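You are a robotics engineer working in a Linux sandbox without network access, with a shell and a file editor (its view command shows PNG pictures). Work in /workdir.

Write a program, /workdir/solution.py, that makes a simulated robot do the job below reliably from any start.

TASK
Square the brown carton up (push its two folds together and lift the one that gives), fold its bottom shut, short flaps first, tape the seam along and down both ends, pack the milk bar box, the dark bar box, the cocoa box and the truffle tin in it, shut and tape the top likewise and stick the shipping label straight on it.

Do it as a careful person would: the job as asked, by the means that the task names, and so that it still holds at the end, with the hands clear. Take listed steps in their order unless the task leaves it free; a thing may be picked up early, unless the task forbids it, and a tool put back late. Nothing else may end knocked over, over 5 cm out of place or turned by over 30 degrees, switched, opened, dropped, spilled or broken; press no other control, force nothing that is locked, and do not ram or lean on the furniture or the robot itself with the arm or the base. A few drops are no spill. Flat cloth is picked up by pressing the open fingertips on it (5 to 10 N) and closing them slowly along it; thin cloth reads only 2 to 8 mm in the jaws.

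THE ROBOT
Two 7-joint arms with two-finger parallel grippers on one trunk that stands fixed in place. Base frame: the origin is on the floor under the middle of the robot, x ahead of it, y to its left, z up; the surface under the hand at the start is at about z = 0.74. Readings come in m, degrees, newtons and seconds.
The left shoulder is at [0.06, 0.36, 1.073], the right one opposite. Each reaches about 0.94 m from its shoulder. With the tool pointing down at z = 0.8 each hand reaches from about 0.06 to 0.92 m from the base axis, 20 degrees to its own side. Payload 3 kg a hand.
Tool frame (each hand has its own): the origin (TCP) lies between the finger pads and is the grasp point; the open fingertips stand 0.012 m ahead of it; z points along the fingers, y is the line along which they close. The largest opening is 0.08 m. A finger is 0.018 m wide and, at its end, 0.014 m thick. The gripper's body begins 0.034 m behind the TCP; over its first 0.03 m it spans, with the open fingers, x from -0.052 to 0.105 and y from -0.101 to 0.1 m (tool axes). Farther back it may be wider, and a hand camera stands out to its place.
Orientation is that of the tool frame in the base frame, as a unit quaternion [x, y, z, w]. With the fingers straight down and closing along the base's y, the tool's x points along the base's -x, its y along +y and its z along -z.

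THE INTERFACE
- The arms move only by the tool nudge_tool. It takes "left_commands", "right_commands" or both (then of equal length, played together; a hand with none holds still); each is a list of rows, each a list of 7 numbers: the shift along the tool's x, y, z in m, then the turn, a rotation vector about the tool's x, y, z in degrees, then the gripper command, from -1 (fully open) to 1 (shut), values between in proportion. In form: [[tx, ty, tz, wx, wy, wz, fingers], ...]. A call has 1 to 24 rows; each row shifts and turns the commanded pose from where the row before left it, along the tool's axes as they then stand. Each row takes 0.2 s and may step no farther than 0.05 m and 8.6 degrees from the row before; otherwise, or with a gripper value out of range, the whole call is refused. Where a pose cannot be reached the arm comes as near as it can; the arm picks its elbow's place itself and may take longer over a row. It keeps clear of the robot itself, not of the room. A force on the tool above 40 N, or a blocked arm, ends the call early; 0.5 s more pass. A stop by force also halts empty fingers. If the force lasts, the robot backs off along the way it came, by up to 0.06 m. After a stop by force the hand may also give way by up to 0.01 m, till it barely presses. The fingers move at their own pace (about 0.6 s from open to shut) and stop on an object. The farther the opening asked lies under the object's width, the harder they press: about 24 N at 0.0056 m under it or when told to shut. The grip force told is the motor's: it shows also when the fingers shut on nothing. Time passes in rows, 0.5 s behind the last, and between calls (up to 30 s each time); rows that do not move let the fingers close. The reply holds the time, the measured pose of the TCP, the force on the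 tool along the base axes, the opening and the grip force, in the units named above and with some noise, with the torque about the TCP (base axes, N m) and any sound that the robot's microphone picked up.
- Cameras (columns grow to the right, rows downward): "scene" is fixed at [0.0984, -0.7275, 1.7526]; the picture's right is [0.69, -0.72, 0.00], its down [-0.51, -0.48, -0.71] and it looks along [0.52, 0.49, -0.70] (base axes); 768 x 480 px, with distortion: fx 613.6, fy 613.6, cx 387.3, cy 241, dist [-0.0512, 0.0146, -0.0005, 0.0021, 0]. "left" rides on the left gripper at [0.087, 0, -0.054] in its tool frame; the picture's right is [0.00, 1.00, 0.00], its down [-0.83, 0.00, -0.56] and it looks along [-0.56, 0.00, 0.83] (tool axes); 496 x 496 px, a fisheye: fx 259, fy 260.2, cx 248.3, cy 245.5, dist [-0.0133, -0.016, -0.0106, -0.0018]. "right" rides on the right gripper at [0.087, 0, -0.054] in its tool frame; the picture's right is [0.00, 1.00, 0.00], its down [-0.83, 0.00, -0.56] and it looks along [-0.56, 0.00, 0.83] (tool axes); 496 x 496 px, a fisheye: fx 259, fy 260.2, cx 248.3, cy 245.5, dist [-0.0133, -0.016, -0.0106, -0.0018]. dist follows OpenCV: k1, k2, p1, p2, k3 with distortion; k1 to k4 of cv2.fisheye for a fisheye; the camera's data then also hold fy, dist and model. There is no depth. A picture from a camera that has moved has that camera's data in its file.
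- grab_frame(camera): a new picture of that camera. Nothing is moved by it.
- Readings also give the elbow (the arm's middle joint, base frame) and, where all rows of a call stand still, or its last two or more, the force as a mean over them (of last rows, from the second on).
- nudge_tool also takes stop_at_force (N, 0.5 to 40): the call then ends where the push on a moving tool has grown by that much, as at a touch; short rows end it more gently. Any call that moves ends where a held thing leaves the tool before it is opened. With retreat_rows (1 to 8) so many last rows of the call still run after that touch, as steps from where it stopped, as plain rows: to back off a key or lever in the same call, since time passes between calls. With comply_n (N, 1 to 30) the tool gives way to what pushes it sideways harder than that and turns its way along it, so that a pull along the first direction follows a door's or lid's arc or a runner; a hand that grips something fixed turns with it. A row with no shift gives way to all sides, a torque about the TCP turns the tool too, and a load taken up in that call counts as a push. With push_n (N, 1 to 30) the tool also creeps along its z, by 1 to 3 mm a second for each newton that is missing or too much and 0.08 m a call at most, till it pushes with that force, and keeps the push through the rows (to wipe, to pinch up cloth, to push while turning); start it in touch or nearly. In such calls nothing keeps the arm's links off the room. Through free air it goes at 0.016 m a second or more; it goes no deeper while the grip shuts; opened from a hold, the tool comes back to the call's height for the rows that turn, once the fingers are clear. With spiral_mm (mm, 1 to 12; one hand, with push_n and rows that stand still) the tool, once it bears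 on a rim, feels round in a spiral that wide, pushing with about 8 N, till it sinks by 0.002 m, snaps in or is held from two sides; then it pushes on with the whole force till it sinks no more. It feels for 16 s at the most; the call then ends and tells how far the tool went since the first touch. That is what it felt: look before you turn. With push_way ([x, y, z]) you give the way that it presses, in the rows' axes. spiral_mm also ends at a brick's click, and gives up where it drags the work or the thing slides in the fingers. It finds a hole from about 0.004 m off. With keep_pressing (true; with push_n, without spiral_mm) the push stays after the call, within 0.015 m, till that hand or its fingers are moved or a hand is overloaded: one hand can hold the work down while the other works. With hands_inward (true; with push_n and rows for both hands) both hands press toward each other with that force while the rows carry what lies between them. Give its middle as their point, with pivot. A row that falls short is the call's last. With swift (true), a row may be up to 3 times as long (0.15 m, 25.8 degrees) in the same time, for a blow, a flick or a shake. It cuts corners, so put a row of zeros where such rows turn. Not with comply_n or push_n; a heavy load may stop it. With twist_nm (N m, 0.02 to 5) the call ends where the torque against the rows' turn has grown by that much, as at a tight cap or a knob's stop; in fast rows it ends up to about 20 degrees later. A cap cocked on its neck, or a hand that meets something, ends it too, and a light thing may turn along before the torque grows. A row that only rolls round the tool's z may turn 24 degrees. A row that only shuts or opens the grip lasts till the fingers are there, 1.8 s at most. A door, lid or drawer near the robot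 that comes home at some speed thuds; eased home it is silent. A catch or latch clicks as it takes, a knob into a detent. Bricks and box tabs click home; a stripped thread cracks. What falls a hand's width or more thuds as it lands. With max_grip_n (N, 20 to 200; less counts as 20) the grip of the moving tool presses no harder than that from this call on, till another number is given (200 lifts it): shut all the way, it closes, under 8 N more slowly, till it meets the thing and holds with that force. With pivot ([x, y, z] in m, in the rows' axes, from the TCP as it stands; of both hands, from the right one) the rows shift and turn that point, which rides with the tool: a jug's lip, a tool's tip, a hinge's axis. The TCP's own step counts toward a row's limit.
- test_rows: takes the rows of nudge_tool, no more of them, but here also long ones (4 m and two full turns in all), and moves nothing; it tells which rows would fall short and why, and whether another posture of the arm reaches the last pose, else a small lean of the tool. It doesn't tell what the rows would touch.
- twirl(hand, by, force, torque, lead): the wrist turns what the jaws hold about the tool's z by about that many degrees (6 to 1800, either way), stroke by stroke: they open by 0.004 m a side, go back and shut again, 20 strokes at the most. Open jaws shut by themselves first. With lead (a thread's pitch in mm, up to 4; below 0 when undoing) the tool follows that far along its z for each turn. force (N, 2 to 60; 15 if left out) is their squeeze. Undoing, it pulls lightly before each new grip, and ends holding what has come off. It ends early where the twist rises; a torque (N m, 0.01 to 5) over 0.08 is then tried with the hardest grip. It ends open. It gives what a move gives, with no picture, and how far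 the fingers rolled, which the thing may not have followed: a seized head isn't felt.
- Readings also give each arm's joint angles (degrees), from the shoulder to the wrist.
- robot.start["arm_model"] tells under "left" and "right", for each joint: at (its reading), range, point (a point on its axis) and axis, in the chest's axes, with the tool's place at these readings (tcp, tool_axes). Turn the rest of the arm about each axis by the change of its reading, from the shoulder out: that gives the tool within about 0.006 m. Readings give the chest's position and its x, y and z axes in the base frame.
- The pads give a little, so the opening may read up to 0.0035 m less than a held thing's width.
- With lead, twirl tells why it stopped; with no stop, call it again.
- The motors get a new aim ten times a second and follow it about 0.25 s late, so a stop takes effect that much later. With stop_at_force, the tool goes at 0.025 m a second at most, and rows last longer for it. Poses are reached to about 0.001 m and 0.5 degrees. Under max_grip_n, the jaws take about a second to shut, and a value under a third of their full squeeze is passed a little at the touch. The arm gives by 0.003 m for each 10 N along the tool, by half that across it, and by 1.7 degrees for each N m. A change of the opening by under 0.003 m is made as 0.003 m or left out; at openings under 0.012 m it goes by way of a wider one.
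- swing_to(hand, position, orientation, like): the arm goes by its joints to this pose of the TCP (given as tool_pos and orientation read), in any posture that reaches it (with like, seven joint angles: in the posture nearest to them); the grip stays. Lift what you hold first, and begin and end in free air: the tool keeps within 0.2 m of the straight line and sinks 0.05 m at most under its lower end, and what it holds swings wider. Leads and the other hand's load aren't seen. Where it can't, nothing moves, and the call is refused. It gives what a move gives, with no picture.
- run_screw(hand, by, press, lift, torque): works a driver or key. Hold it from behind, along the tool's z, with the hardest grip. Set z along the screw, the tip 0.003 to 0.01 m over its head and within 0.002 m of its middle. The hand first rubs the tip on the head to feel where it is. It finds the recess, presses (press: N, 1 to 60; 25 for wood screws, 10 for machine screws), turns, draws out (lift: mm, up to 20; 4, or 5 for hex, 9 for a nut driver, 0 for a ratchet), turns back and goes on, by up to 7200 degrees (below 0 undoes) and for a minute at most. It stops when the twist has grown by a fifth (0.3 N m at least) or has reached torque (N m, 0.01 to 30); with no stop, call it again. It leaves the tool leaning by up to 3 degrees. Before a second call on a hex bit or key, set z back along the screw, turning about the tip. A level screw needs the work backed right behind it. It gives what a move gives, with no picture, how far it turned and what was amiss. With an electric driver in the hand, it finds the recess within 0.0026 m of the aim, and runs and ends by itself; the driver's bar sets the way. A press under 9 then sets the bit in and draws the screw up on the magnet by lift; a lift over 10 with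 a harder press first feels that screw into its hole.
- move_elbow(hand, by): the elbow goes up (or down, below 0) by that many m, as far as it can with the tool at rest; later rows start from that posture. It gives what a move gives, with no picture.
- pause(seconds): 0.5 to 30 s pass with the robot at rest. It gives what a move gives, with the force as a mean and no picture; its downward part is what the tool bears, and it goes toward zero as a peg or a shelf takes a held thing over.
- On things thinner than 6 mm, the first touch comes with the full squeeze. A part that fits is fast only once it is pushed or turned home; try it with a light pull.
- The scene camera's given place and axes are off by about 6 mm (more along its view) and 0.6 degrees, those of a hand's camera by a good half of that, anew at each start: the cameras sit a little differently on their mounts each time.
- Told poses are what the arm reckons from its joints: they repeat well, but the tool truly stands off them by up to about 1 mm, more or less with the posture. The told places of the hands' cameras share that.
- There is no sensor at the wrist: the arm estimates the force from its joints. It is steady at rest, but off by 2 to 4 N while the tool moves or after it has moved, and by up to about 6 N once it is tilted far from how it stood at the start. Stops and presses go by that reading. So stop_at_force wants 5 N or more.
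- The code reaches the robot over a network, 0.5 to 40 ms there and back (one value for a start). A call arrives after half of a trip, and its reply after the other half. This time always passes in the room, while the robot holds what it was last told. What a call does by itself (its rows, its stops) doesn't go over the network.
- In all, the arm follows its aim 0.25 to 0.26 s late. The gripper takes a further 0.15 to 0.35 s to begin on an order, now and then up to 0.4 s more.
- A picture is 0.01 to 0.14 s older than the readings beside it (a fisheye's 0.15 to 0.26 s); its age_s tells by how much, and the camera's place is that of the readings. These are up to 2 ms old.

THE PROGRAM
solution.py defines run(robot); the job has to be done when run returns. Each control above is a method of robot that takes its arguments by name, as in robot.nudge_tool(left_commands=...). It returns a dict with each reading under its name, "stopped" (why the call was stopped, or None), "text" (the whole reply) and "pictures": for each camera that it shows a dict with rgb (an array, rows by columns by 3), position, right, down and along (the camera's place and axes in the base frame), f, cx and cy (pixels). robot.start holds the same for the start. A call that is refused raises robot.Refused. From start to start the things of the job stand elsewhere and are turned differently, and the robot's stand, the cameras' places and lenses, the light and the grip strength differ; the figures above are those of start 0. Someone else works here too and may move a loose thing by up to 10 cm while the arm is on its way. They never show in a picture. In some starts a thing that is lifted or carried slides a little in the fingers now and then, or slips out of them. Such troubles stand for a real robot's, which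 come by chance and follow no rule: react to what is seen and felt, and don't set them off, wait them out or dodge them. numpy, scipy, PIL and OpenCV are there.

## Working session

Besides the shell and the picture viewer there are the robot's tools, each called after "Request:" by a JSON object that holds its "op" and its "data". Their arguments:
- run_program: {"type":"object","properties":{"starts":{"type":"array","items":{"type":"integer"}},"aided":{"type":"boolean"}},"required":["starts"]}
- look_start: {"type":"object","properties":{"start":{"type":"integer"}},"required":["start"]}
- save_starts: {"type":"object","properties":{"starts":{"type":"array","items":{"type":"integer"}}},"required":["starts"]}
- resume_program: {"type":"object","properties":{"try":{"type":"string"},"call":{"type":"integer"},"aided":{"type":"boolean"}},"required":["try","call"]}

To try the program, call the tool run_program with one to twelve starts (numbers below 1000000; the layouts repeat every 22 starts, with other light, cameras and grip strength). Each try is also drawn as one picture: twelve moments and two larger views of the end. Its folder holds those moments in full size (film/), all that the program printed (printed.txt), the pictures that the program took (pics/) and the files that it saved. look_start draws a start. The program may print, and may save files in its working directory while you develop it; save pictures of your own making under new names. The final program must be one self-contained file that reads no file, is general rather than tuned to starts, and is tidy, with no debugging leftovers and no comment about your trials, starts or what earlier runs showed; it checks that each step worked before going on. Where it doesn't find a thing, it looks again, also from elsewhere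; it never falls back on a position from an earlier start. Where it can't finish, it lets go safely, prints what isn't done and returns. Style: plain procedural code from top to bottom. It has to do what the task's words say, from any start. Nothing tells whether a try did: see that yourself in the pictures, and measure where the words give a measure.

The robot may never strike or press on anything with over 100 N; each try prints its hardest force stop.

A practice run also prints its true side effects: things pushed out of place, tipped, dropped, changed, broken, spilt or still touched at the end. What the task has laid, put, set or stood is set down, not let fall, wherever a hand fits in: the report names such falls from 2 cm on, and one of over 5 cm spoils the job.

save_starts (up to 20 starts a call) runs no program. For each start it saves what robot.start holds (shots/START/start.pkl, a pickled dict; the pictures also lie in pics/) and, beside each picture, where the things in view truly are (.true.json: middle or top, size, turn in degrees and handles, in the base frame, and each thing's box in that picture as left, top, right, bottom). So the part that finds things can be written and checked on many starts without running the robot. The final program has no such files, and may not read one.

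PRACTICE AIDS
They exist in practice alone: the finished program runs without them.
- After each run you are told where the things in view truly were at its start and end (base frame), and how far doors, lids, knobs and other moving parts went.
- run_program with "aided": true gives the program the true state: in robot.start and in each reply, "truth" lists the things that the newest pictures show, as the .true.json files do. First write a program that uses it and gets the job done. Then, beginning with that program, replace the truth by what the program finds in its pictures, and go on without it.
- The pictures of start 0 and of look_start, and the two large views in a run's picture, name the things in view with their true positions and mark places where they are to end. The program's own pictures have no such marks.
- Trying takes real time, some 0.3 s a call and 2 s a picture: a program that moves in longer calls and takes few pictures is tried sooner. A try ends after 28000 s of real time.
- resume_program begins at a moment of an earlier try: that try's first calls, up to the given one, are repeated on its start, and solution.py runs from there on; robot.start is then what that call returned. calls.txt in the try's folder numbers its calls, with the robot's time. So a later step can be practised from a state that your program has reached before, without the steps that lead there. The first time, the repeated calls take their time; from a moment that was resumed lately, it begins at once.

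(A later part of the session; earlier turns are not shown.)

Request:
{"op": "run_program", "data": {"starts": [66,67,68,69,70,71,72,73,74,75,76,77], "aided": true}}

```text
start 66: the program ran to its end; ended at 1090 s after 647 calls; force stops 0; side effects: none; picture: runs/097_start66/film.png
truly, at the start (base frame, m): brown carton middle [0.73, -0.125, 0.742], turned -90.0 degrees; milk bar box middle [0.729, 0.124, 0.758], turned 82.0 degrees; brown carton inside top [0.685, -0.125, 0.818], turned -90.0 degrees; dark bar box middle [0.736, 0.031, 0.758], turned -175.0 degrees; cocoa box middle [0.746, 0.288, 0.758], turned -2.0 degrees; truffle tin middle [0.588, 0.124, 0.758], turned 180.0 degrees; shipping label middle [0.88, 0.1, 0.815], turned -90.0 degrees; brown carton back bottom flap middle [0.641, -0.275, 0.751], turned to 0.0 degrees (shut 90.0, open 0.0); brown carton back wall middle [0.73, -0.275, 0.751], turned to 178.0 degrees (shut 90.0, open 0.0); brown carton front bottom flap middle [0.641, -0.125, 0.742], turned to 0.0 degrees (shut 90.0, open 0.0); brown carton left bottom flap middle [0.645, -0.09, 0.748], turned to 0.0 degrees (shut 90.0, open 0.0); brown carton back top flap middle [0.819, -0.275, 0.751], turned to 0.0 degrees (shut 90.0, open 0.0); brown carton left wall middle [0.73, -0.09, 0.748], turned to 2.0 degrees (shut 90.0, open 0.0); red tape gun middle [0.764, -0.516, 0.769], turned 10.0 degrees; brown carton front top flap middle [0.819, -0.125, 0.742], turned to 0.0 degrees (shut 90.0, open 0.0); brown carton left top flap middle [0.815, -0.09, 0.748], turned to 0.0 degrees (shut 90.0, open 0.0)
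truly, at the end (base frame, m): brown carton middle [0.664, -0.272, 0.792], turned 161.0 degrees; shipping label middle [0.697, -0.164, 0.845], turned -110.0 degrees; brown carton front top flap middle [0.676, -0.236, 0.843], turned to 90.2 degrees (shut 90.0, open 0.0); brown carton right top flap middle [0.617, -0.173, 0.839], turned to 89.9 degrees (shut 90.0, open 0.0); brown carton back top flap middle [0.696, -0.161, 0.843], turned to 90.2 degrees (shut 90.0, open 0.0); brown carton left top flap middle [0.755, -0.224, 0.839], turned to 89.9 degrees (shut 90.0, open 0.0); brown carton right wall middle [0.58, -0.162, 0.792], turned to 87.5 degrees (shut 90.0, open 0.0); brown carton back wall middle [0.708, -0.125, 0.792], turned to 92.5 degrees (shut 90.0, open 0.0)
truly, parts that move: brown carton back bottom flap turns from 90 (shut) to 0 (open) degrees: 0 at the start, -61.8 to 90.3 on the way, 90 at the end; brown carton back wall turns from 90 (shut) to 0 (open) degrees: 178 at the start, 46.1 to 178 on the way, 92.5 at the end; brown carton front bottom flap turns from 90 (shut) to 0 (open) degrees: 0 at the start, -61.7 to 90.3 on the way, 90 at the end; brown carton left bottom flap turns from 90 (shut) to 0 (open) degrees: 0 at the start, 0 to 123.3 on the way, 89.7 at the end; brown carton back top flap turns from 90 (shut) to 0 (open) degrees: 0 at the start, -61.4 to 90.3 on the way, 90.2 at the end; brown carton left wall turns from 90 (shut) to 0 (open) degrees: 2 at the start, 2 to 133.9 on the way, 87.5 at the end; brown carton front top flap turns from 90 (shut) to 0 (open) degrees: 0 at the start, -80.4 to 90.3 on the way, 90.2 at the end; brown carton left top flap turns from 90 (shut) to 0 (open) degrees: 0 at the start, -88.3 to 129.1 on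 the way, 89.9 at the end
The carton is packed, taped and labelled.

start 67: the program ran to its end; ended at 1017 s after 603 calls; force stops 0; side effects: none; picture: runs/097_start67/film.png
truly, at the start (base frame, m): brown carton middle [0.734, -0.224, 0.742], turned -109.0 degrees; milk bar box middle [0.628, 0.01, 0.758], turned 97.0 degrees; brown carton inside top [0.691, -0.209, 0.818], turned -109.0 degrees; dark bar box middle [0.613, 0.116, 0.758], turned 171.0 degrees; cocoa box middle [0.632, 0.203, 0.758], turned -17.0 degrees; truffle tin middle [0.75, 0.242, 0.758], turned -70.0 degrees; shipping label middle [0.832, 0.075, 0.815], turned -92.0 degrees; brown carton back bottom flap middle [0.6, -0.336, 0.751], turned to 0.0 degrees (shut 90.0, open 0.0); brown carton right bottom flap middle [0.592, -0.37, 0.744], turned to -0.0 degrees (shut 90.0, open 0.0); brown carton back wall middle [0.684, -0.365, 0.751], turned to 178.0 degrees (shut 90.0, open 0.0); brown carton right wall middle [0.672, -0.399, 0.744], turned to 2.0 degrees (shut 90.0, open 0.0); brown carton front bottom flap middle [0.65, -0.194, 0.742], turned to 0.0 degrees (shut 90.0, open 0.0); brown carton left bottom flap middle [0.665, -0.163, 0.748], turned to 0.0 degrees (shut 90.0, open 0.0); brown carton back top flap middle [0.767, -0.395, 0.751], turned to 0.0 degrees (shut 90.0, open 0.0); brown carton left wall middle [0.745, -0.191, 0.748], turned to 2.0 degrees (shut 90.0, open 0.0); brown carton right top flap middle [0.752, -0.427, 0.744], turned to -0.0 degrees (shut 90.0, open 0.0)
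truly, at the end (base frame, m): brown carton middle [0.665, -0.271, 0.792], turned 162.0 degrees; shipping label middle [0.698, -0.165, 0.845], turned -109.0 degrees; brown carton front top flap middle [0.677, -0.235, 0.843], turned to 90.2 degrees (shut 90.0, open 0.0); brown carton right top flap middle [0.616, -0.173, 0.839], turned to 89.9 degrees (shut 90.0, open 0.0); brown carton back top flap middle [0.695, -0.16, 0.843], turned to 90.2 degrees (shut 90.0, open 0.0); brown carton left top flap middle [0.755, -0.222, 0.839], turned to 89.9 degrees (shut 90.0, open 0.0); brown carton right wall middle [0.58, -0.162, 0.792], turned to 87.6 degrees (shut 90.0, open 0.0); brown carton back wall middle [0.707, -0.123, 0.792], turned to 92.4 degrees (shut 90.0, open 0.0); brown carton left wall middle [0.792, -0.232, 0.792], turned to 87.6 degrees (shut 90.0, open 0.0)
truly, parts that move: brown carton back bottom flap turns from 90 (shut) to 0 (open) degrees: 0 at the start, -61.6 to 90.3 on the way, 90 at the end; brown carton right bottom flap turns from 90 (shut) to 0 (open) degrees: -0 at the start, -0 to 129.4 on the way, 89.7 at the end; brown carton back wall turns from 90 (shut) to 0 (open) degrees: 178 at the start, 46.3 to 178 on the way, 92.4 at the end; brown carton right wall turns from 90 (shut) to 0 (open) degrees: 2 at the start, 2 to 133.7 on the way, 87.6 at the end; brown carton front bottom flap turns from 90 (shut) to 0 (open) degrees: 0 at the start, -61.8 to 90.3 on the way, 90 at the end; brown carton left bottom flap turns from 90 (shut) to 0 (open) degrees: 0 at the start, 0 to 122.9 on the way, 89.7 at the end; brown carton back top flap turns from 90 (shut) to 0 (open) degrees: 0 at the start, -61.4 to 90.3 on the way, 90.2 at the end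; brown carton left wall turns from 90 (shut) to 0 (open) degrees: 2 at the start, 2 to 133.7 on the way, 87.6 at the end
The carton is packed, taped and labelled.

start 68: the program ran to its end; ended at 830 s after 537 calls; force stops 0; side effects: none; picture: runs/097_start68/film.png
truly, at the start (base frame, m): brown carton middle [0.699, -0.081, 0.742], turned -69.0 degrees; milk bar box middle [0.671, 0.136, 0.758], turned 91.0 degrees; brown carton inside top [0.657, -0.097, 0.818], turned -69.0 degrees; dark bar box middle [0.771, 0.092, 0.758], turned 7.0 degrees; cocoa box middle [0.789, 0.193, 0.758], turned 140.0 degrees; truffle tin middle [0.657, 0.298, 0.758], turned 135.0 degrees; shipping label middle [0.915, 0.199, 0.815], turned -74.0 degrees; brown carton back bottom flap middle [0.67, -0.253, 0.751], turned to 0.0 degrees (shut 90.0, open 0.0); brown carton front bottom flap middle [0.616, -0.113, 0.742], turned to 0.0 degrees (shut 90.0, open 0.0); brown carton left bottom flap middle [0.607, -0.079, 0.748], turned to 0.0 degrees (shut 90.0, open 0.0); brown carton right bottom flap middle [0.686, -0.284, 0.744], turned to -0.0 degrees (shut 90.0, open 0.0); brown carton back wall middle [0.753, -0.221, 0.751], turned to 178.0 degrees (shut 90.0, open 0.0); brown carton left wall middle [0.686, -0.048, 0.748], turned to 2.0 degrees (shut 90.0, open 0.0); brown carton right wall middle [0.766, -0.254, 0.744], turned to 2.0 degrees (shut 90.0, open 0.0); brown carton back top flap middle [0.836, -0.189, 0.751], turned to 0.0 degrees (shut 90.0, open 0.0); brown carton left top flap middle [0.765, -0.018, 0.748], turned to 0.0 degrees (shut 90.0, open 0.0)
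truly, at the end (base frame, m): brown carton middle [0.384, -0.364, 0.113], turned 42.0 degrees; milk bar box middle [0.68, -0.207, 0.785], turned -45.0 degrees; brown carton inside top [0.334, -0.309, 0.161], turned 42.0 degrees; dark bar box middle [0.771, 0.092, 0.758], turned 7.0 degrees; cocoa box middle [0.789, 0.193, 0.758], turned 140.0 degrees; truffle tin middle [0.657, 0.298, 0.758], turned 135.0 degrees; shipping label middle [0.915, 0.199, 0.815], turned -74.0 degrees
truly, parts that move: brown carton back bottom flap turns from 90 (shut) to 0 (open) degrees: 0 at the start, -62 to 90.3 on the way, 90 at the end; brown carton front bottom flap turns from 90 (shut) to 0 (open) degrees: 0 at the start, -61.9 to 90.3 on the way, 90.1 at the end; brown carton left bottom flap turns from 90 (shut) to 0 (open) degrees: 0 at the start, 0 to 122.7 on the way, 89.8 at the end; brown carton right bottom flap turns from 90 (shut) to 0 (open) degrees: -0 at the start, -0 to 129.4 on the way, 89.8 at the end; brown carton back wall turns from 90 (shut) to 0 (open) degrees: 178 at the start, 45.2 to 178 on the way, 92.6 at the end; brown carton left wall turns from 90 (shut) to 0 (open) degrees: 2 at the start, 2 to 134.8 on the way, 87.4 at the end; brown carton right wall turns from 90 (shut) to 0 (open) degrees: 2 at the start, 2 to 134.8 on the way, 87.4 at the end; brown carton back top flap turns from 90 (shut) to 0 (open) degrees: 0 at the start, -61.8 to 6.2 on the way, -26 at the end
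tape_seam: a move was stopped: stopped in row 20 (right hand): the held thing left the tool; the commanded pose is now the measured one
pack: a move was stopped: stopped in row 4 (left hand): the held thing left the tool; the commanded pose is now the measured one
pack: the carton is not to be seen
pack: the carton is not to be seen
pack: the carton is not to be seen
pack: the carton is not to be seen
pack: the carton is not to be seen
pack: the carton is not to be seen
pack: the carton is not to be seen
Not done: packing the milk bar box, packing the dark bar box, packing the cocoa box, packing the truffle tin, folding the short top flaps, sliding the carton back, folding the long top flaps, taping the top, sticking the label on.

start 69: the program ran to its end; ended at 1162 s after 701 calls; force stops 0; side effects: none; picture: runs/097_start69/film.png
truly, at the start (base frame, m): brown carton middle [0.738, -0.21, 0.742], turned -83.0 degrees; milk bar box middle [0.61, 0.017, 0.758], turned 29.0 degrees; brown carton inside top [0.694, -0.216, 0.818], turned -83.0 degrees; dark bar box middle [0.746, -0.005, 0.758], turned 20.0 degrees; cocoa box middle [0.723, 0.105, 0.758], turned -116.0 degrees; truffle tin middle [0.61, 0.19, 0.758], turned 12.0 degrees; shipping label middle [0.869, 0.136, 0.815], turned -94.0 degrees; brown carton back bottom flap middle [0.669, -0.37, 0.751], turned to 0.0 degrees (shut 90.0, open 0.0); brown carton front bottom flap middle [0.65, -0.222, 0.742], turned to 0.0 degrees (shut 90.0, open 0.0); brown carton left bottom flap middle [0.649, -0.186, 0.748], turned to 0.0 degrees (shut 90.0, open 0.0); brown carton back wall middle [0.757, -0.359, 0.751], turned to 178.0 degrees (shut 90.0, open 0.0); brown carton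 left wall middle [0.734, -0.176, 0.748], turned to 2.0 degrees (shut 90.0, open 0.0); label feeder middle [0.895, 0.134, 0.777], turned -94.0 degrees; brown carton back top flap middle [0.845, -0.348, 0.751], turned to 0.0 degrees (shut 90.0, open 0.0); brown carton front top flap middle [0.826, -0.199, 0.742], turned to 0.0 degrees (shut 90.0, open 0.0); brown carton left top flap middle [0.818, -0.165, 0.748], turned to 0.0 degrees (shut 90.0, open 0.0)
truly, at the end (base frame, m): brown carton middle [0.663, -0.273, 0.792], turned 162.0 degrees; shipping label middle [0.695, -0.163, 0.845], turned -109.0 degrees; brown carton front top flap middle [0.675, -0.237, 0.843], turned to 90.2 degrees (shut 90.0, open 0.0); brown carton right top flap middle [0.616, -0.175, 0.839], turned to 89.9 degrees (shut 90.0, open 0.0); brown carton back top flap middle [0.695, -0.162, 0.843], turned to 90.2 degrees (shut 90.0, open 0.0); brown carton right wall middle [0.579, -0.164, 0.792], turned to 88.0 degrees (shut 90.0, open 0.0); brown carton back wall middle [0.707, -0.126, 0.792], turned to 92.0 degrees (shut 90.0, open 0.0); brown carton left wall middle [0.791, -0.235, 0.792], turned to 88.0 degrees (shut 90.0, open 0.0); brown carton back bottom flap middle [0.695, -0.162, 0.742], turned to 90.0 degrees (shut 90.0, open 0.0)
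truly, parts that move: brown carton back bottom flap turns from 90 (shut) to 0 (open) degrees: 0 at the start, -62 to 90.3 on the way, 90 at the end; brown carton front bottom flap turns from 90 (shut) to 0 (open) degrees: 0 at the start, -61.9 to 90.3 on the way, 90 at the end; brown carton left bottom flap turns from 90 (shut) to 0 (open) degrees: 0 at the start, 0 to 122.4 on the way, 89.7 at the end; brown carton back wall turns from 90 (shut) to 0 (open) degrees: 178 at the start, 45.1 to 178 on the way, 92 at the end; brown carton left wall turns from 90 (shut) to 0 (open) degrees: 2 at the start, 2 to 134.9 on the way, 88 at the end; brown carton back top flap turns from 90 (shut) to 0 (open) degrees: 0 at the start, -61.1 to 90.3 on the way, 90.2 at the end; brown carton front top flap turns from 90 (shut) to 0 (open) degrees: 0 at the start, -80 to 90.3 on the way, 90.2 at the end; brown carton left top flap turns from 90 (shut) to 0 (open) degrees: 0 at the start, -89 to 131.2 on the way, 89.9 at the end
tape_seam: a move was stopped: stopped in row 17 (right hand): the held thing left the tool; the commanded pose is now the measured one
pack: a move was stopped: stopped in row 4 (left hand): the held thing left the tool; the commanded pose is now the measured one
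The carton is packed, taped and labelled.

start 70: the program ran to its end; ended at 1041 s after 618 calls; force stops 0; side effects: none; picture: runs/097_start70/film.png
truly, at the start (base frame, m): brown carton middle [0.692, -0.07, 0.742], turned -80.0 degrees; milk bar box middle [0.613, 0.117, 0.758], turned 86.0 degrees; brown carton inside top [0.648, -0.077, 0.818], turned -80.0 degrees; dark bar box middle [0.792, 0.14, 0.758], turned -97.0 degrees; cocoa box middle [0.827, 0.309, 0.758], turned -117.0 degrees; truffle tin middle [0.641, 0.265, 0.758], turned -91.0 degrees; shipping label middle [0.927, 0.165, 0.815], turned -89.0 degrees; brown carton back bottom flap middle [0.63, -0.233, 0.751], turned to 0.0 degrees (shut 90.0, open 0.0); brown carton front bottom flap middle [0.604, -0.085, 0.742], turned to 0.0 degrees (shut 90.0, open 0.0); brown carton left bottom flap middle [0.602, -0.05, 0.748], turned to 0.0 degrees (shut 90.0, open 0.0); brown carton back wall middle [0.718, -0.217, 0.751], turned to 178.0 degrees (shut 90.0, open 0.0); brown carton left wall middle [0.686, -0.035, 0.748], turned to 2.0 degrees (shut 90.0, open 0.0); brown carton back top flap middle [0.805, -0.202, 0.751], turned to 0.0 degrees (shut 90.0, open 0.0); brown carton front top flap middle [0.779, -0.054, 0.742], turned to 0.0 degrees (shut 90.0, open 0.0); brown carton left top flap middle [0.769, -0.02, 0.748], turned to 0.0 degrees (shut 90.0, open 0.0)
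truly, at the end (base frame, m): brown carton middle [0.666, -0.271, 0.792], turned 161.0 degrees; shipping label middle [0.703, -0.163, 0.845], turned -109.0 degrees; brown carton front top flap middle [0.679, -0.235, 0.843], turned to 90.1 degrees (shut 90.0, open 0.0); brown carton right top flap middle [0.619, -0.172, 0.839], turned to 89.9 degrees (shut 90.0, open 0.0); brown carton back top flap middle [0.698, -0.16, 0.843], turned to 90.2 degrees (shut 90.0, open 0.0); brown carton left top flap middle [0.757, -0.222, 0.839], turned to 89.9 degrees (shut 90.0, open 0.0); brown carton right wall middle [0.582, -0.161, 0.792], turned to 87.6 degrees (shut 90.0, open 0.0); brown carton back wall middle [0.71, -0.123, 0.792], turned to 92.4 degrees (shut 90.0, open 0.0)
truly, parts that move: brown carton back bottom flap turns from 90 (shut) to 0 (open) degrees: 0 at the start, -62.1 to 90.3 on the way, 90 at the end; brown carton front bottom flap turns from 90 (shut) to 0 (open) degrees: 0 at the start, -61.2 to 90.3 on the way, 90 at the end; brown carton left bottom flap turns from 90 (shut) to 0 (open) degrees: 0 at the start, -0.4 to 122.6 on the way, 89.7 at the end; brown carton back wall turns from 90 (shut) to 0 (open) degrees: 178 at the start, 45 to 178 on the way, 92.4 at the end; brown carton left wall turns from 90 (shut) to 0 (open) degrees: 2 at the start, 2 to 135 on the way, 87.6 at the end; brown carton back top flap turns from 90 (shut) to 0 (open) degrees: 0 at the start, -61.5 to 90.3 on the way, 90.2 at the end; brown carton front top flap turns from 90 (shut) to 0 (open) degrees: 0 at the start, -80.2 to 90.3 on the way, 90.1 at the end; brown carton left top flap turns from 90 (shut) to 0 (open) degrees: 0 at the start, -89.4 to 128.8 on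 the way, 89.9 at the end
The carton is packed, taped and labelled.

start 71: the program ran to its end; ended at 1102 s after 666 calls; force stops 0; side effects: none; picture: runs/097_start71/film.png
truly, at the start (base frame, m): milk bar box middle [0.627, 0.061, 0.758], turned -120.0 degrees; brown carton inside top [0.685, -0.225, 0.818], turned -90.0 degrees; dark bar box middle [0.715, -0.069, 0.758], turned 175.0 degrees; cocoa box middle [0.748, 0.184, 0.758], turned 120.0 degrees; truffle tin middle [0.601, 0.168, 0.758], turned -159.0 degrees; shipping label middle [0.88, 0.0, 0.815], turned -90.0 degrees; brown carton back bottom flap middle [0.641, -0.375, 0.751], turned to 0.0 degrees (shut 90.0, open 0.0); brown carton front bottom flap middle [0.641, -0.225, 0.742], turned to 0.0 degrees (shut 90.0, open 0.0); brown carton left bottom flap middle [0.645, -0.19, 0.748], turned to 0.0 degrees (shut 90.0, open 0.0); brown carton back wall middle [0.73, -0.375, 0.751], turned to 178.0 degrees (shut 90.0, open 0.0); label feeder middle [0.906, 0.0, 0.777], turned -90.0 degrees; brown carton left wall middle [0.73, -0.19, 0.748], turned to 2.0 degrees (shut 90.0, open 0.0); brown carton back top flap middle [0.819, -0.375, 0.751], turned to 0.0 degrees (shut 90.0, open 0.0); brown carton front top flap middle [0.819, -0.225, 0.742], turned to 0.0 degrees (shut 90.0, open 0.0)
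truly, at the end (base frame, m): brown carton middle [0.664, -0.271, 0.792], turned 161.0 degrees; shipping label middle [0.7, -0.163, 0.845], turned -109.0 degrees; brown carton front top flap middle [0.676, -0.235, 0.843], turned to 90.2 degrees (shut 90.0, open 0.0); brown carton right top flap middle [0.617, -0.171, 0.839], turned to 89.9 degrees (shut 90.0, open 0.0); brown carton back top flap middle [0.696, -0.16, 0.843], turned to 90.2 degrees (shut 90.0, open 0.0); brown carton left top flap middle [0.755, -0.223, 0.839], turned to 89.9 degrees (shut 90.0, open 0.0); brown carton right wall middle [0.58, -0.16, 0.792], turned to 87.6 degrees (shut 90.0, open 0.0); brown carton back wall middle [0.708, -0.124, 0.792], turned to 92.4 degrees (shut 90.0, open 0.0); brown carton left wall middle [0.792, -0.234, 0.792], turned to 87.6 degrees (shut 90.0, open 0.0)
truly, parts that move: brown carton back bottom flap turns from 90 (shut) to 0 (open) degrees: 0 at the start, -62.3 to 90.3 on the way, 90 at the end; brown carton front bottom flap turns from 90 (shut) to 0 (open) degrees: 0 at the start, -61.3 to 90.3 on the way, 90 at the end; brown carton left bottom flap turns from 90 (shut) to 0 (open) degrees: 0 at the start, 0 to 123.2 on the way, 89.7 at the end; brown carton back wall turns from 90 (shut) to 0 (open) degrees: 178 at the start, 45 to 178 on the way, 92.4 at the end; brown carton left wall turns from 90 (shut) to 0 (open) degrees: 2 at the start, 2 to 135 on the way, 87.6 at the end; brown carton back top flap turns from 90 (shut) to 0 (open) degrees: 0 at the start, -61.3 to 90.3 on the way, 90.2 at the end; brown carton front top flap turns from 90 (shut) to 0 (open) degrees: 0 at the start, -79.8 to 90.3 on the way, 90.2 at the end; brown carton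 left top flap turns from 90 (shut) to 0 (open) degrees: 0 at the start, -88.6 to 130.2 on the way, 89.9 at the end
tape_seam: a move was stopped: stopped in row 20 (right hand): the held thing left the tool; the commanded pose is now the measured one
tape_seam: a move was stopped: stopped in row 3 (right hand): the held thing left the tool; the commanded pose is now the measured one
The carton is packed, taped and labelled.

start 72: the program ran to its end; ended at 1079 s after 648 calls; force stops 0; side effects: none; picture: runs/097_start72/film.png
truly, at the start (base frame, m): brown carton middle [0.726, -0.138, 0.742], turned -97.0 degrees; milk bar box middle [0.606, 0.102, 0.758], turned 65.0 degrees; brown carton inside top [0.682, -0.133, 0.818], turned -97.0 degrees; dark bar box middle [0.747, 0.096, 0.758], turned -97.0 degrees; cocoa box middle [0.744, 0.204, 0.758], turned 2.0 degrees; truffle tin middle [0.602, 0.218, 0.758], turned -46.0 degrees; shipping label middle [0.888, 0.114, 0.815], turned -103.0 degrees; brown carton back bottom flap middle [0.62, -0.277, 0.751], turned to 0.0 degrees (shut 90.0, open 0.0); brown carton back wall middle [0.709, -0.287, 0.751], turned to 178.0 degrees (shut 90.0, open 0.0); brown carton front bottom flap middle [0.638, -0.128, 0.742], turned to 0.0 degrees (shut 90.0, open 0.0); brown carton left bottom flap middle [0.646, -0.094, 0.748], turned to 0.0 degrees (shut 90.0, open 0.0); brown carton back top flap middle [0.797, -0.298, 0.751], turned to 0.0 degrees (shut 90.0, open 0.0); brown carton left wall middle [0.73, -0.103, 0.748], turned to 2.0 degrees (shut 90.0, open 0.0); brown carton front top flap middle [0.814, -0.149, 0.742], turned to 0.0 degrees (shut 90.0, open 0.0); brown carton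 left top flap middle [0.815, -0.113, 0.748], turned to 0.0 degrees (shut 90.0, open 0.0); red tape gun middle [0.76, -0.475, 0.769], turned 3.0 degrees
truly, at the end (base frame, m): brown carton middle [0.665, -0.272, 0.792], turned 162.0 degrees; shipping label middle [0.698, -0.164, 0.845], turned -109.0 degrees; brown carton front top flap middle [0.677, -0.235, 0.843], turned to 90.2 degrees (shut 90.0, open 0.0); brown carton right top flap middle [0.616, -0.173, 0.839], turned to 89.9 degrees (shut 90.0, open 0.0); brown carton back top flap middle [0.695, -0.16, 0.843], turned to 90.2 degrees (shut 90.0, open 0.0); brown carton right wall middle [0.58, -0.163, 0.792], turned to 87.6 degrees (shut 90.0, open 0.0); brown carton back wall middle [0.707, -0.124, 0.792], turned to 92.4 degrees (shut 90.0, open 0.0)
truly, parts that move: brown carton back bottom flap turns from 90 (shut) to 0 (open) degrees: 0 at the start, -61.5 to 90.3 on the way, 90 at the end; brown carton back wall turns from 90 (shut) to 0 (open) degrees: 178 at the start, 45.8 to 178 on the way, 92.4 at the end; brown carton front bottom flap turns from 90 (shut) to 0 (open) degrees: 0 at the start, -61.4 to 90.3 on the way, 90 at the end; brown carton left bottom flap turns from 90 (shut) to 0 (open) degrees: 0 at the start, 0 to 123.4 on the way, 89.7 at the end; brown carton back top flap turns from 90 (shut) to 0 (open) degrees: 0 at the start, -60.8 to 90.3 on the way, 90.2 at the end; brown carton left wall turns from 90 (shut) to 0 (open) degrees: 2 at the start, 2 to 134.2 on the way, 87.6 at the end; brown carton front top flap turns from 90 (shut) to 0 (open) degrees: 0 at the start, -79.8 to 90.3 on the way, 90.2 at the end; brown carton left top flap turns from 90 (shut) to 0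 (open) degrees: 0 at the start, -88.3 to 129.3 on the way, 89.9 at the end
pack: a move was stopped: stopped in row 14 (left hand): the held thing left the tool; the commanded pose is now the measured one
The carton is packed, taped and labelled.

start 73: the program ran to its end; ended at 1078 s after 554 calls; force stops 0; side effects: none; picture: runs/097_start73/film.png
truly, at the start (base frame, m): brown carton middle [0.66, -0.052, 0.742], turned -94.0 degrees; milk bar box middle [0.664, 0.132, 0.758], turned 174.0 degrees; brown carton inside top [0.616, -0.049, 0.818], turned -94.0 degrees; dark bar box middle [0.644, 0.29, 0.758], turned 138.0 degrees; cocoa box middle [0.781, 0.165, 0.758], turned -86.0 degrees; truffle tin middle [0.908, 0.221, 0.758], turned 83.0 degrees; shipping label middle [0.891, 0.073, 0.815], turned -84.0 degrees; brown carton back wall middle [0.649, -0.202, 0.751], turned to 178.0 degrees (shut 90.0, open 0.0); brown carton back bottom flap middle [0.561, -0.196, 0.751], turned to 0.0 degrees (shut 90.0, open 0.0); brown carton right wall middle [0.647, -0.237, 0.744], turned to 2.0 degrees (shut 90.0, open 0.0); brown carton right bottom flap middle [0.562, -0.231, 0.744], turned to -0.0 degrees (shut 90.0, open 0.0); brown carton back top flap middle [0.738, -0.208, 0.751], turned to 0.0 degrees (shut 90.0, open 0.0); brown carton right top flap middle [0.732, -0.243, 0.744], turned to -0.0 degrees (shut 90.0, open 0.0); brown carton front bottom flap middle [0.572, -0.046, 0.742], turned to 0.0 degrees (shut 90.0, open 0.0); brown carton left wall middle [0.663, -0.017, 0.748], turned to 2.0 degrees (shut 90.0, open 0.0); brown carton left bottom flap middle [0.578, -0.011, 0.748], turned to 0.0 degrees (shut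 90.0, open 0.0)
truly, at the end (base frame, m): brown carton middle [0.609, -0.335, 0.792], turned 145.0 degrees; milk bar box middle [0.687, -0.315, 0.765], turned -127.0 degrees; brown carton inside top [0.653, -0.272, 0.748], turned 145.0 degrees; dark bar box middle [0.594, -0.251, 0.765], turned -124.0 degrees; cocoa box middle [0.644, -0.281, 0.762], turned -126.0 degrees; truffle tin middle [0.908, 0.221, 0.758], turned 83.0 degrees; shipping label middle [0.891, 0.073, 0.815], turned -84.0 degrees; brown carton front top flap middle [0.595, -0.354, 0.873], turned to -39.4 degrees (shut 90.0, open 0.0); brown carton right top flap middle [0.536, -0.192, 0.866], turned to -44.6 degrees (shut 90.0, open 0.0); brown carton left top flap middle [0.764, -0.348, 0.867], turned to -43.6 degrees (shut 90.0, open 0.0); brown carton back top flap middle [0.702, -0.19, 0.877], turned to -28.0 degrees (shut 90.0, open 0.0); brown carton right wall middle [0.558, -0.206, 0.792], turned to 87.4 degrees (shut 90.0, open 0.0); brown carton left wall middle [0.742, -0.333, 0.792], turned to 87.4 degrees (shut 90.0, open 0.0); brown carton right bottom flap middle [0.591, -0.226, 0.745], turned to 89.7 degrees (shut 90.0, open 0.0); brown carton back wall middle [0.691, -0.205, 0.792], turned to 92.6 degrees (shut 90.0, open 0.0); brown carton left bottom flap middle [0.71, -0.313, 0.745], turned to 89.7 degrees (shut 90.0, open 0.0)
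truly, parts that move: brown carton back wall turns from 90 (shut) to 0 (open) degrees: 178 at the start, 46.1 to 178 on the way, 92.6 at the end; brown carton back bottom flap turns from 90 (shut) to 0 (open) degrees: 0 at the start, -62.2 to 90.3 on the way, 90 at the end; brown carton right wall turns from 90 (shut) to 0 (open) degrees: 2 at the start, 2 to 133.9 on the way, 87.4 at the end; brown carton right bottom flap turns from 90 (shut) to 0 (open) degrees: -0 at the start, -0 to 130.2 on the way, 89.7 at the end; brown carton back top flap turns from 90 (shut) to 0 (open) degrees: 0 at the start, -61.3 to 5 on the way, -28 at the end; brown carton right top flap turns from 90 (shut) to 0 (open) degrees: -0 at the start, -89.7 to 0.3 on the way, -44.6 at the end; brown carton front bottom flap turns from 90 (shut) to 0 (open) degrees: 0 at the start, -61.6 to 90.3 on the way, 90 at the end; brown carton left wall turns from 90 (shut) to 0 (open) degrees: 2 at the start, 2 to 133.9 on the way, 87.4 at the end
pack: a move was stopped: stopped in row 19 (left hand): the held thing left the tool; the commanded pose is now the measured one
pack: the truffle tin lies where it cannot be taken
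pack: the truffle tin lies where it cannot be taken
pack: the truffle tin lies where it cannot be taken
pack: the truffle tin lies where it cannot be taken
pack: the truffle tin lies where it cannot be taken
pack: the truffle tin lies where it cannot be taken
pack: the truffle tin lies where it cannot be taken
pack: the truffle tin lies where it cannot be taken
Not done: packing the truffle tin, folding the short top flaps, sliding the carton back, folding the long top flaps, taping the top, sticking the label on.

start 74: the program ran to its end; ended at 1196 s after 712 calls; force stops 0; side effects: none; picture: runs/097_start74/film.png
truly, at the start (base frame, m): brown carton middle [0.664, -0.25, 0.742], turned -61.0 degrees; milk bar box middle [0.599, 0.072, 0.758], turned -100.0 degrees; brown carton inside top [0.625, -0.271, 0.818], turned -61.0 degrees; dark bar box middle [0.808, 0.117, 0.758], turned 159.0 degrees; cocoa box middle [0.691, 0.033, 0.758], turned -112.0 degrees; truffle tin middle [0.793, -0.021, 0.758], turned -18.0 degrees; shipping label middle [0.91, -0.05, 0.815], turned -101.0 degrees; brown carton left bottom flap middle [0.572, -0.26, 0.748], turned to 0.0 degrees (shut 90.0, open 0.0); brown carton front bottom flap middle [0.586, -0.293, 0.742], turned to 0.0 degrees (shut 90.0, open 0.0); brown carton left wall middle [0.647, -0.219, 0.748], turned to 2.0 degrees (shut 90.0, open 0.0); brown carton left top flap middle [0.721, -0.178, 0.748], turned to 0.0 degrees (shut 90.0, open 0.0); brown carton front top flap middle [0.741, -0.206, 0.742], turned to 0.0 degrees (shut 90.0, open 0.0); brown carton back bottom flap middle [0.659, -0.424, 0.751], turned to 0.0 degrees (shut 90.0, open 0.0); brown carton back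 wall middle [0.737, -0.381, 0.751], turned to 178.0 degrees (shut 90.0, open 0.0); brown carton right bottom flap middle [0.68, -0.453, 0.744], turned to -0.0 degrees (shut 90.0, open 0.0); brown carton back top flap middle [0.814, -0.337, 0.751], turned to 0.0 degrees (shut 90.0, open 0.0)
truly, at the end (base frame, m): brown carton middle [0.664, -0.27, 0.792], turned 161.0 degrees; shipping label middle [0.691, -0.163, 0.845], turned -109.0 degrees; brown carton front top flap middle [0.676, -0.234, 0.843], turned to 90.2 degrees (shut 90.0, open 0.0); brown carton right top flap middle [0.617, -0.172, 0.839], turned to 89.9 degrees (shut 90.0, open 0.0); brown carton back top flap middle [0.696, -0.159, 0.843], turned to 90.2 degrees (shut 90.0, open 0.0); brown carton left top flap middle [0.755, -0.222, 0.839], turned to 89.9 degrees (shut 90.0, open 0.0); brown carton right wall middle [0.58, -0.161, 0.792], turned to 87.9 degrees (shut 90.0, open 0.0); brown carton back wall middle [0.708, -0.123, 0.792], turned to 92.1 degrees (shut 90.0, open 0.0); brown carton left wall middle [0.792, -0.232, 0.792], turned to 87.9 degrees (shut 90.0, open 0.0)
truly, parts that move: brown carton left bottom flap turns from 90 (shut) to 0 (open) degrees: 0 at the start, 0 to 123.6 on the way, 89.7 at the end; brown carton front bottom flap turns from 90 (shut) to 0 (open) degrees: 0 at the start, -61.3 to 90.3 on the way, 90 at the end; brown carton left wall turns from 90 (shut) to 0 (open) degrees: 2 at the start, 2 to 134.2 on the way, 87.9 at the end; brown carton left top flap turns from 90 (shut) to 0 (open) degrees: 0 at the start, -89.7 to 131.4 on the way, 89.9 at the end; brown carton front top flap turns from 90 (shut) to 0 (open) degrees: 0 at the start, -79.9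 to 90.3 on the way, 90.2 at the end; brown carton back bottom flap turns from 90 (shut) to 0 (open) degrees: 0 at the start, -61.4 to 90.3 on the way, 90 at the end; brown carton back wall turns from 90 (shut) to 0 (open) degrees: 178 at the start, 45.8 to 178 on the way, 92.1 at the end; brown carton right bottom flap turns from 90 (shut) to 0 (open) degrees: -0 at the start, -0 to 128.1 on the way, 89.7 at the end
tape_seam: the tape does not hold all along
The carton is packed, taped and labelled.

start 75: the program ran to its end; ended at 1062 s after 630 calls; force stops 0; side effects: none; picture: runs/097_start75/film.png
truly, at the start (base frame, m): brown carton middle [0.709, -0.14, 0.742], turned -67.0 degrees; milk bar box middle [0.669, 0.102, 0.758], turned -146.0 degrees; brown carton inside top [0.668, -0.158, 0.818], turned -67.0 degrees; dark bar box middle [0.808, 0.071, 0.758], turned 86.0 degrees; cocoa box middle [0.743, 0.303, 0.758], turned 69.0 degrees; truffle tin middle [0.748, 0.207, 0.758], turned 90.0 degrees; shipping label middle [0.925, 0.176, 0.815], turned -101.0 degrees; brown carton back bottom flap middle [0.685, -0.313, 0.751], turned to 0.0 degrees (shut 90.0, open 0.0); brown carton front bottom flap middle [0.628, -0.175, 0.742], turned to 0.0 degrees (shut 90.0, open 0.0); brown carton left bottom flap middle [0.618, -0.141, 0.748], turned to 0.0 degrees (shut 90.0, open 0.0); brown carton back wall middle [0.767, -0.279, 0.751], turned to 178.0 degrees (shut 90.0, open 0.0); brown carton left wall middle [0.696, -0.108, 0.748], turned to 2.0 degrees (shut 90.0, open 0.0); brown carton back top flap middle [0.849, -0.244, 0.751], turned to 0.0 degrees (shut 90.0, open 0.0); brown carton front top flap middle [0.791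, -0.106, 0.742], turned to 0.0 degrees (shut 90.0, open 0.0); brown carton left top flap middle [0.774, -0.075, 0.748], turned to 0.0 degrees (shut 90.0, open 0.0)
truly, at the end (base frame, m): brown carton middle [0.666, -0.272, 0.792], turned 162.0 degrees; shipping label middle [0.694, -0.164, 0.845], turned -109.0 degrees; brown carton front top flap middle [0.678, -0.235, 0.843], turned to 90.2 degrees (shut 90.0, open 0.0); brown carton right top flap middle [0.617, -0.174, 0.839], turned to 89.9 degrees (shut 90.0, open 0.0); brown carton back top flap middle [0.695, -0.16, 0.843], turned to 90.2 degrees (shut 90.0, open 0.0); brown carton left top flap middle [0.756, -0.222, 0.839], turned to 89.9 degrees (shut 90.0, open 0.0); brown carton right wall middle [0.58, -0.163, 0.792], turned to 87.5 degrees (shut 90.0, open 0.0); brown carton back wall middle [0.707, -0.124, 0.792], turned to 92.5 degrees (shut 90.0, open 0.0); brown carton left wall middle [0.793, -0.232, 0.792], turned to 87.5 degrees (shut 90.0, open 0.0)
truly, parts that move: brown carton back bottom flap turns from 90 (shut) to 0 (open) degrees: 0 at the start, -61.1 to 90.3 on the way, 90 at the end; brown carton front bottom flap turns from 90 (shut) to 0 (open) degrees: 0 at the start, -62.1 to 90.3 on the way, 90 at the end; brown carton left bottom flap turns from 90 (shut) to 0 (open) degrees: 0 at the start, 0 to 123.3 on the way, 89.7 at the end; brown carton back wall turns from 90 (shut) to 0 (open) degrees: 178 at the start, 45.6 to 178 on the way, 92.5 at the end; brown carton left wall turns from 90 (shut) to 0 (open) degrees: 2 at the start, 2 to 134.4 on the way, 87.5 at the end; brown carton back top flap turns from 90 (shut) to 0 (open) degrees: 0 at the start, -61.7 to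 90.3 on the way, 90.2 at the end; brown carton front top flap turns from 90 (shut) to 0 (open) degrees: 0 at the start, -80.4 to 90.3 on the way, 90.2 at the end; brown carton left top flap turns from 90 (shut) to 0 (open) degrees: 0 at the start, -89.4 to 130.8 on the way, 89.9 at the end
The carton is packed, taped and labelled.

start 76: the program ran to its end; ended at 1110 s after 660 calls; force stops 0; side effects: none; picture: runs/097_start76/film.png
truly, at the start (base frame, m): brown carton middle [0.674, -0.276, 0.742], turned -73.0 degrees; milk bar box middle [0.638, -0.048, 0.758], turned 84.0 degrees; brown carton inside top [0.631, -0.289, 0.818], turned -73.0 degrees; dark bar box middle [0.624, 0.053, 0.758], turned -14.0 degrees; cocoa box middle [0.665, 0.183, 0.758], turned -142.0 degrees; truffle tin middle [0.873, 0.094, 0.758], turned -27.0 degrees; shipping label middle [0.849, -0.039, 0.815], turned -99.0 degrees; brown carton left bottom flap middle [0.583, -0.267, 0.748], turned to 0.0 degrees (shut 90.0, open 0.0); brown carton front bottom flap middle [0.589, -0.302, 0.742], turned to 0.0 degrees (shut 90.0, open 0.0); brown carton back bottom flap middle [0.633, -0.445, 0.751], turned to 0.0 degrees (shut 90.0, open 0.0); brown carton left wall middle [0.664, -0.242, 0.748], turned to 2.0 degrees (shut 90.0, open 0.0); brown carton right bottom flap middle [0.647, -0.478, 0.744], turned to -0.0 degrees (shut 90.0, open 0.0); brown carton back wall middle [0.718, -0.419, 0.751], turned to 178.0 degrees (shut 90.0, open 0.0); brown carton right wall middle [0.728, -0.453, 0.744], turned to 2.0 degrees (shut 90.0, open 0.0); brown carton left top flap middle [0.745, -0.217, 0.748], turned to 0.0 degrees (shut 90.0, open 0.0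); brown carton front top flap middle [0.759, -0.25, 0.742], turned to 0.0 degrees (shut 90.0, open 0.0)
truly, at the end (base frame, m): brown carton middle [0.667, -0.273, 0.792], turned 162.0 degrees; shipping label middle [0.7, -0.166, 0.845], turned -108.0 degrees; brown carton front top flap middle [0.679, -0.237, 0.843], turned to 90.2 degrees (shut 90.0, open 0.0); brown carton right top flap middle [0.618, -0.175, 0.839], turned to 89.9 degrees (shut 90.0, open 0.0); brown carton back top flap middle [0.697, -0.162, 0.843], turned to 90.2 degrees (shut 90.0, open 0.0); brown carton left top flap middle [0.757, -0.224, 0.839], turned to 89.9 degrees (shut 90.0, open 0.0); brown carton right wall middle [0.582, -0.164, 0.792], turned to 87.6 degrees (shut 90.0, open 0.0); brown carton back wall middle [0.709, -0.126, 0.792], turned to 92.4 degrees (shut 90.0, open 0.0); brown carton left wall middle [0.794, -0.235, 0.792], turned to 87.6 degrees (shut 90.0, open 0.0)
truly, parts that move: brown carton left bottom flap turns from 90 (shut) to 0 (open) degrees: 0 at the start, 0 to 122.9 on the way, 89.7 at the end; brown carton front bottom flap turns from 90 (shut) to 0 (open) degrees: 0 at the start, -61.3 to 90.3 on the way, 90 at the end; brown carton back bottom flap turns from 90 (shut) to 0 (open) degrees: 0 at the start, -61.6 to 90.3 on the way, 90 at the end; brown carton left wall turns from 90 (shut) to 0 (open) degrees: 2 at the start, 2 to 135 on the way, 87.6 at the end; brown carton right bottom flap turns from 90 (shut) to 0 (open) degrees: -0 at the start, -0 to 128.5 on the way, 89.7 at the end; brown carton back wall turns from 90 (shut) to 0 (open) degrees: 178 at the start, 45 to 178 on the way, 92.4 at the end; brown carton right wall turns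 from 90 (shut) to 0 (open) degrees: 2 at the start, 2 to 135 on the way, 87.6 at the end; brown carton left top flap turns from 90 (shut) to 0 (open) degrees: 0 at the start, -89.5 to 131 on the way, 89.9 at the end
The carton is packed, taped and labelled.

start 77: the program ran to its end; ended at 1037 s after 616 calls; force stops 0; side effects: none; picture: runs/097_start77/film.png
truly, at the start (base frame, m): brown carton middle [0.724, -0.2, 0.742], turned -84.0 degrees; milk bar box middle [0.609, 0.029, 0.758], turned 110.0 degrees; brown carton inside top [0.679, -0.204, 0.818], turned -84.0 degrees; dark bar box middle [0.73, 0.03, 0.758], turned 166.0 degrees; cocoa box middle [0.711, 0.191, 0.758], turned 106.0 degrees; truffle tin middle [0.608, 0.157, 0.758], turned -12.0 degrees; shipping label middle [0.909, 0.049, 0.815], turned -90.0 degrees; brown carton left bottom flap middle [0.636, -0.173, 0.748], turned to 0.0 degrees (shut 90.0, open 0.0); brown carton front bottom flap middle [0.635, -0.208, 0.742], turned to 0.0 degrees (shut 90.0, open 0.0); brown carton back bottom flap middle [0.65, -0.358, 0.751], turned to 0.0 degrees (shut 90.0, open 0.0); brown carton left wall middle [0.72, -0.165, 0.748], turned to 2.0 degrees (shut 90.0, open 0.0); label feeder middle [0.935, 0.049, 0.777], turned -90.0 degrees; brown carton back wall middle [0.739, -0.349, 0.751], turned to 178.0 degrees (shut 90.0, open 0.0); brown carton left top flap middle [0.805, -0.156, 0.748], turned to 0.0 degrees (shut 90.0, open 0.0)
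truly, at the end (base frame, m): brown carton middle [0.665, -0.272, 0.792], turned 161.0 degrees; shipping label middle [0.698, -0.164, 0.845], turned -109.0 degrees; brown carton front top flap middle [0.677, -0.236, 0.843], turned to 90.2 degrees (shut 90.0, open 0.0); brown carton right top flap middle [0.617, -0.174, 0.839], turned to 89.9 degrees (shut 90.0, open 0.0); brown carton back top flap middle [0.696, -0.161, 0.843], turned to 90.2 degrees (shut 90.0, open 0.0); brown carton left top flap middle [0.756, -0.224, 0.839], turned to 89.9 degrees (shut 90.0, open 0.0); brown carton right wall middle [0.581, -0.163, 0.792], turned to 87.5 degrees (shut 90.0, open 0.0); brown carton back wall middle [0.708, -0.125, 0.792], turned to 92.5 degrees (shut 90.0, open 0.0); brown carton left wall middle [0.792, -0.234, 0.792], turned to 87.5 degrees (shut 90.0, open 0.0)
truly, parts that move: brown carton left bottom flap turns from 90 (shut) to 0 (open) degrees: 0 at the start, 0 to 122.4 on the way, 89.7 at the end; brown carton front bottom flap turns from 90 (shut) to 0 (open) degrees: 0 at the start, -61.6 to 90.3 on the way, 90 at the end; brown carton back bottom flap turns from 90 (shut) to 0 (open) degrees: 0 at the start, -61.6 to 90.3 on the way, 90 at the end; brown carton left wall turns from 90 (shut) to 0 (open) degrees: 2 at the start, 2 to 134.7 on the way, 87.5 at the end; brown carton back wall turns from 90 (shut) to 0 (open) degrees: 178 at the start, 45.3 to 178 on the way, 92.5 at the end; brown carton left top flap turns from 90 (shut) to 0 (open) degrees: 0 at the start, -89.2 to 129.4 on the way, 89.9 at the end; brown carton back top flap turns from 90 (shut) to 0 (open) degrees: 0 at the start, -61.2 to 90.3 on the way, 90.2 at the end;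 brown carton front top flap turns from 90 (shut) to 0 (open) degrees: 0 at the start, -80.1 to 90.3 on the way, 90.2 at the end
The carton is packed, taped and labelled.
```

```bash
cd /workdir; grep -n "TROUBLE\|>>\|MOVED" runs/097_start68/log.txt | cut -c1-220 | tail -22; echo; grep "move\|slide\|awkward\|fallen" runs/097_start73/log.txt | cut -c1-160 | head -20; grep -h "cut\|TROUBLE\|bare" runs/097_start74/log.txt | cut -c1-200; grep -h "other look" runs/097_*/log.txt | cut -c1-120 | head
```

```text
20:#72 MOVED brown carton [0.699, -0.081, 0.742] -69.0 [0.647, -0.205, 0.742] -75.0
29:#121 MOVED brown carton [0.647, -0.301, 0.87] -44.0 [0.673, -0.305, 0.87] -44.0
30:#123 MOVED brown carton [0.673, -0.305, 0.87] -44.0 [0.619, -0.284, 0.87] -44.0
47:#229 >> heard: snap
50:#236 >> stopped in row 20 (right hand): the held thing left the tool; the commanded pose is now the measured one
51:#236 TROUBLE expect:23 < go:188 < go_one:198 < carry_gun:1310 < lay_gun:1314 < tape_seam:1427 < attempt:1909 a move was stopped: stopped in row 20 (right hand): the held thing left the tool; the commanded pose is now 
65:#303 MOVED brown carton [0.643, -0.265, 0.792] 175.0 [0.598, -0.226, 0.792] 145.0
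70:#341 >> stopped in row 4 (left hand): the held thing left the tool; the commanded pose is now the measured one
71:#341 TROUBLE expect:23 < go:188 < go_one:198 < take_good:1678 < pack:1788 < attempt:1909 a move was stopped: stopped in row 4 (left hand): the held thing left the tool; the commanded pose is now the measured one
86:#375 >> heard: thud, thud
93:#403 TROUBLE watch:832 < look_at_carton:859 < pack:1782 < attempt:1909 the carton is not to be seen
99:#425 TROUBLE watch:832 < look_at_carton:859 < attempt:1908 the carton is not to be seen
105:#447 TROUBLE watch:832 < look_at_carton:859 < attempt:1908 the carton is not to be seen
111:#469 TROUBLE watch:832 < look_at_carton:859 < attempt:1908 the carton is not to be seen
117:#491 TROUBLE watch:832 < look_at_carton:859 < attempt:1908 the carton is not to be seen
123:#513 TROUBLE watch:832 < look_at_carton:859 < attempt:1908 the carton is not to be seen
129:#535 TROUBLE watch:832 < look_at_carton:859 < attempt:1908 the carton is not to be seen

#33 move truffle tin [0.91  0.219 0.   ] -> None
#33 awkward ['truffle tin']
#320 TROUBLE expect:23 < go:188 < go_one:198 < travel:230 < stow:1753 < pack:1789 < attempt:1909 a move was stopped: stopped in row 19 (left hand): the held thi
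#344 fallen (0, 1, 2) None [  0.704   0.124 113.848] q1.00
#344 fallen (0, 1, 2) 0.01 [  0.705   0.123 114.131  -0.002  -0.642  -1.46 ] q1.00
#344 fallen (0, 1, 2) 0.036 [  0.705   0.123 114.145  -0.002  -0.618  -1.572] q1.00
#344 fallen (0, 2, 1) None None q0.00
#344 fallen (0, 2, 1) 0.01 [  0.705   0.123 112.879  -0.011   4.863  21.102] q0.88
#344 fallen (0, 2, 1) 0.036 [  0.705   0.123 112.888  -0.011   4.851  21.079] q0.88
#344 fallen (1, 2, 0) None [  0.692   0.138 112.059] q0.52
#344 fallen (1, 2, 0) 0.01 [ 0.706  0.123 24.267 -0.029 -4.843 48.879] q0.87
#344 fallen (1, 2, 0) 0.036 [ 0.705  0.126 25.325 -0.026 -5.712 40.965] q0.78
#434 move truffle tin [0.91  0.219 0.   ] -> None
#454 move truffle tin [0.91 0.22 0.  ] -> None
#468 move truffle tin [0.91  0.219 0.   ] -> None
#482 move truffle tin [0.909 0.219 0.   ] -> None
#496 move truffle tin [0.908 0.22  0.   ] -> None
#510 move truffle tin [0.911 0.222 0.   ] -> None
#524 move truffle tin [0.91 0.22 0.  ] -> None
#538 move truffle tin [0.909 0.219 0.   ] -> None
#246 cut 50.0 heard: snap 7 - 10 2 2 2 2 2 2 2 2 5 5 5 5 3 3 3
#272 TROUBLE expect:23 < tape_seam:1431 < attempt:1909 the tape does not hold all along
#339 cut 50.0 heard: snap 7 7 7 2 2 2 2 2 2 2 2 2 2 5 5 3 3 3
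#648 cut 50.0 heard: snap 7 7 7 5 5 5 5 5 5 5 7 7 7 7 7 3 3 3
```

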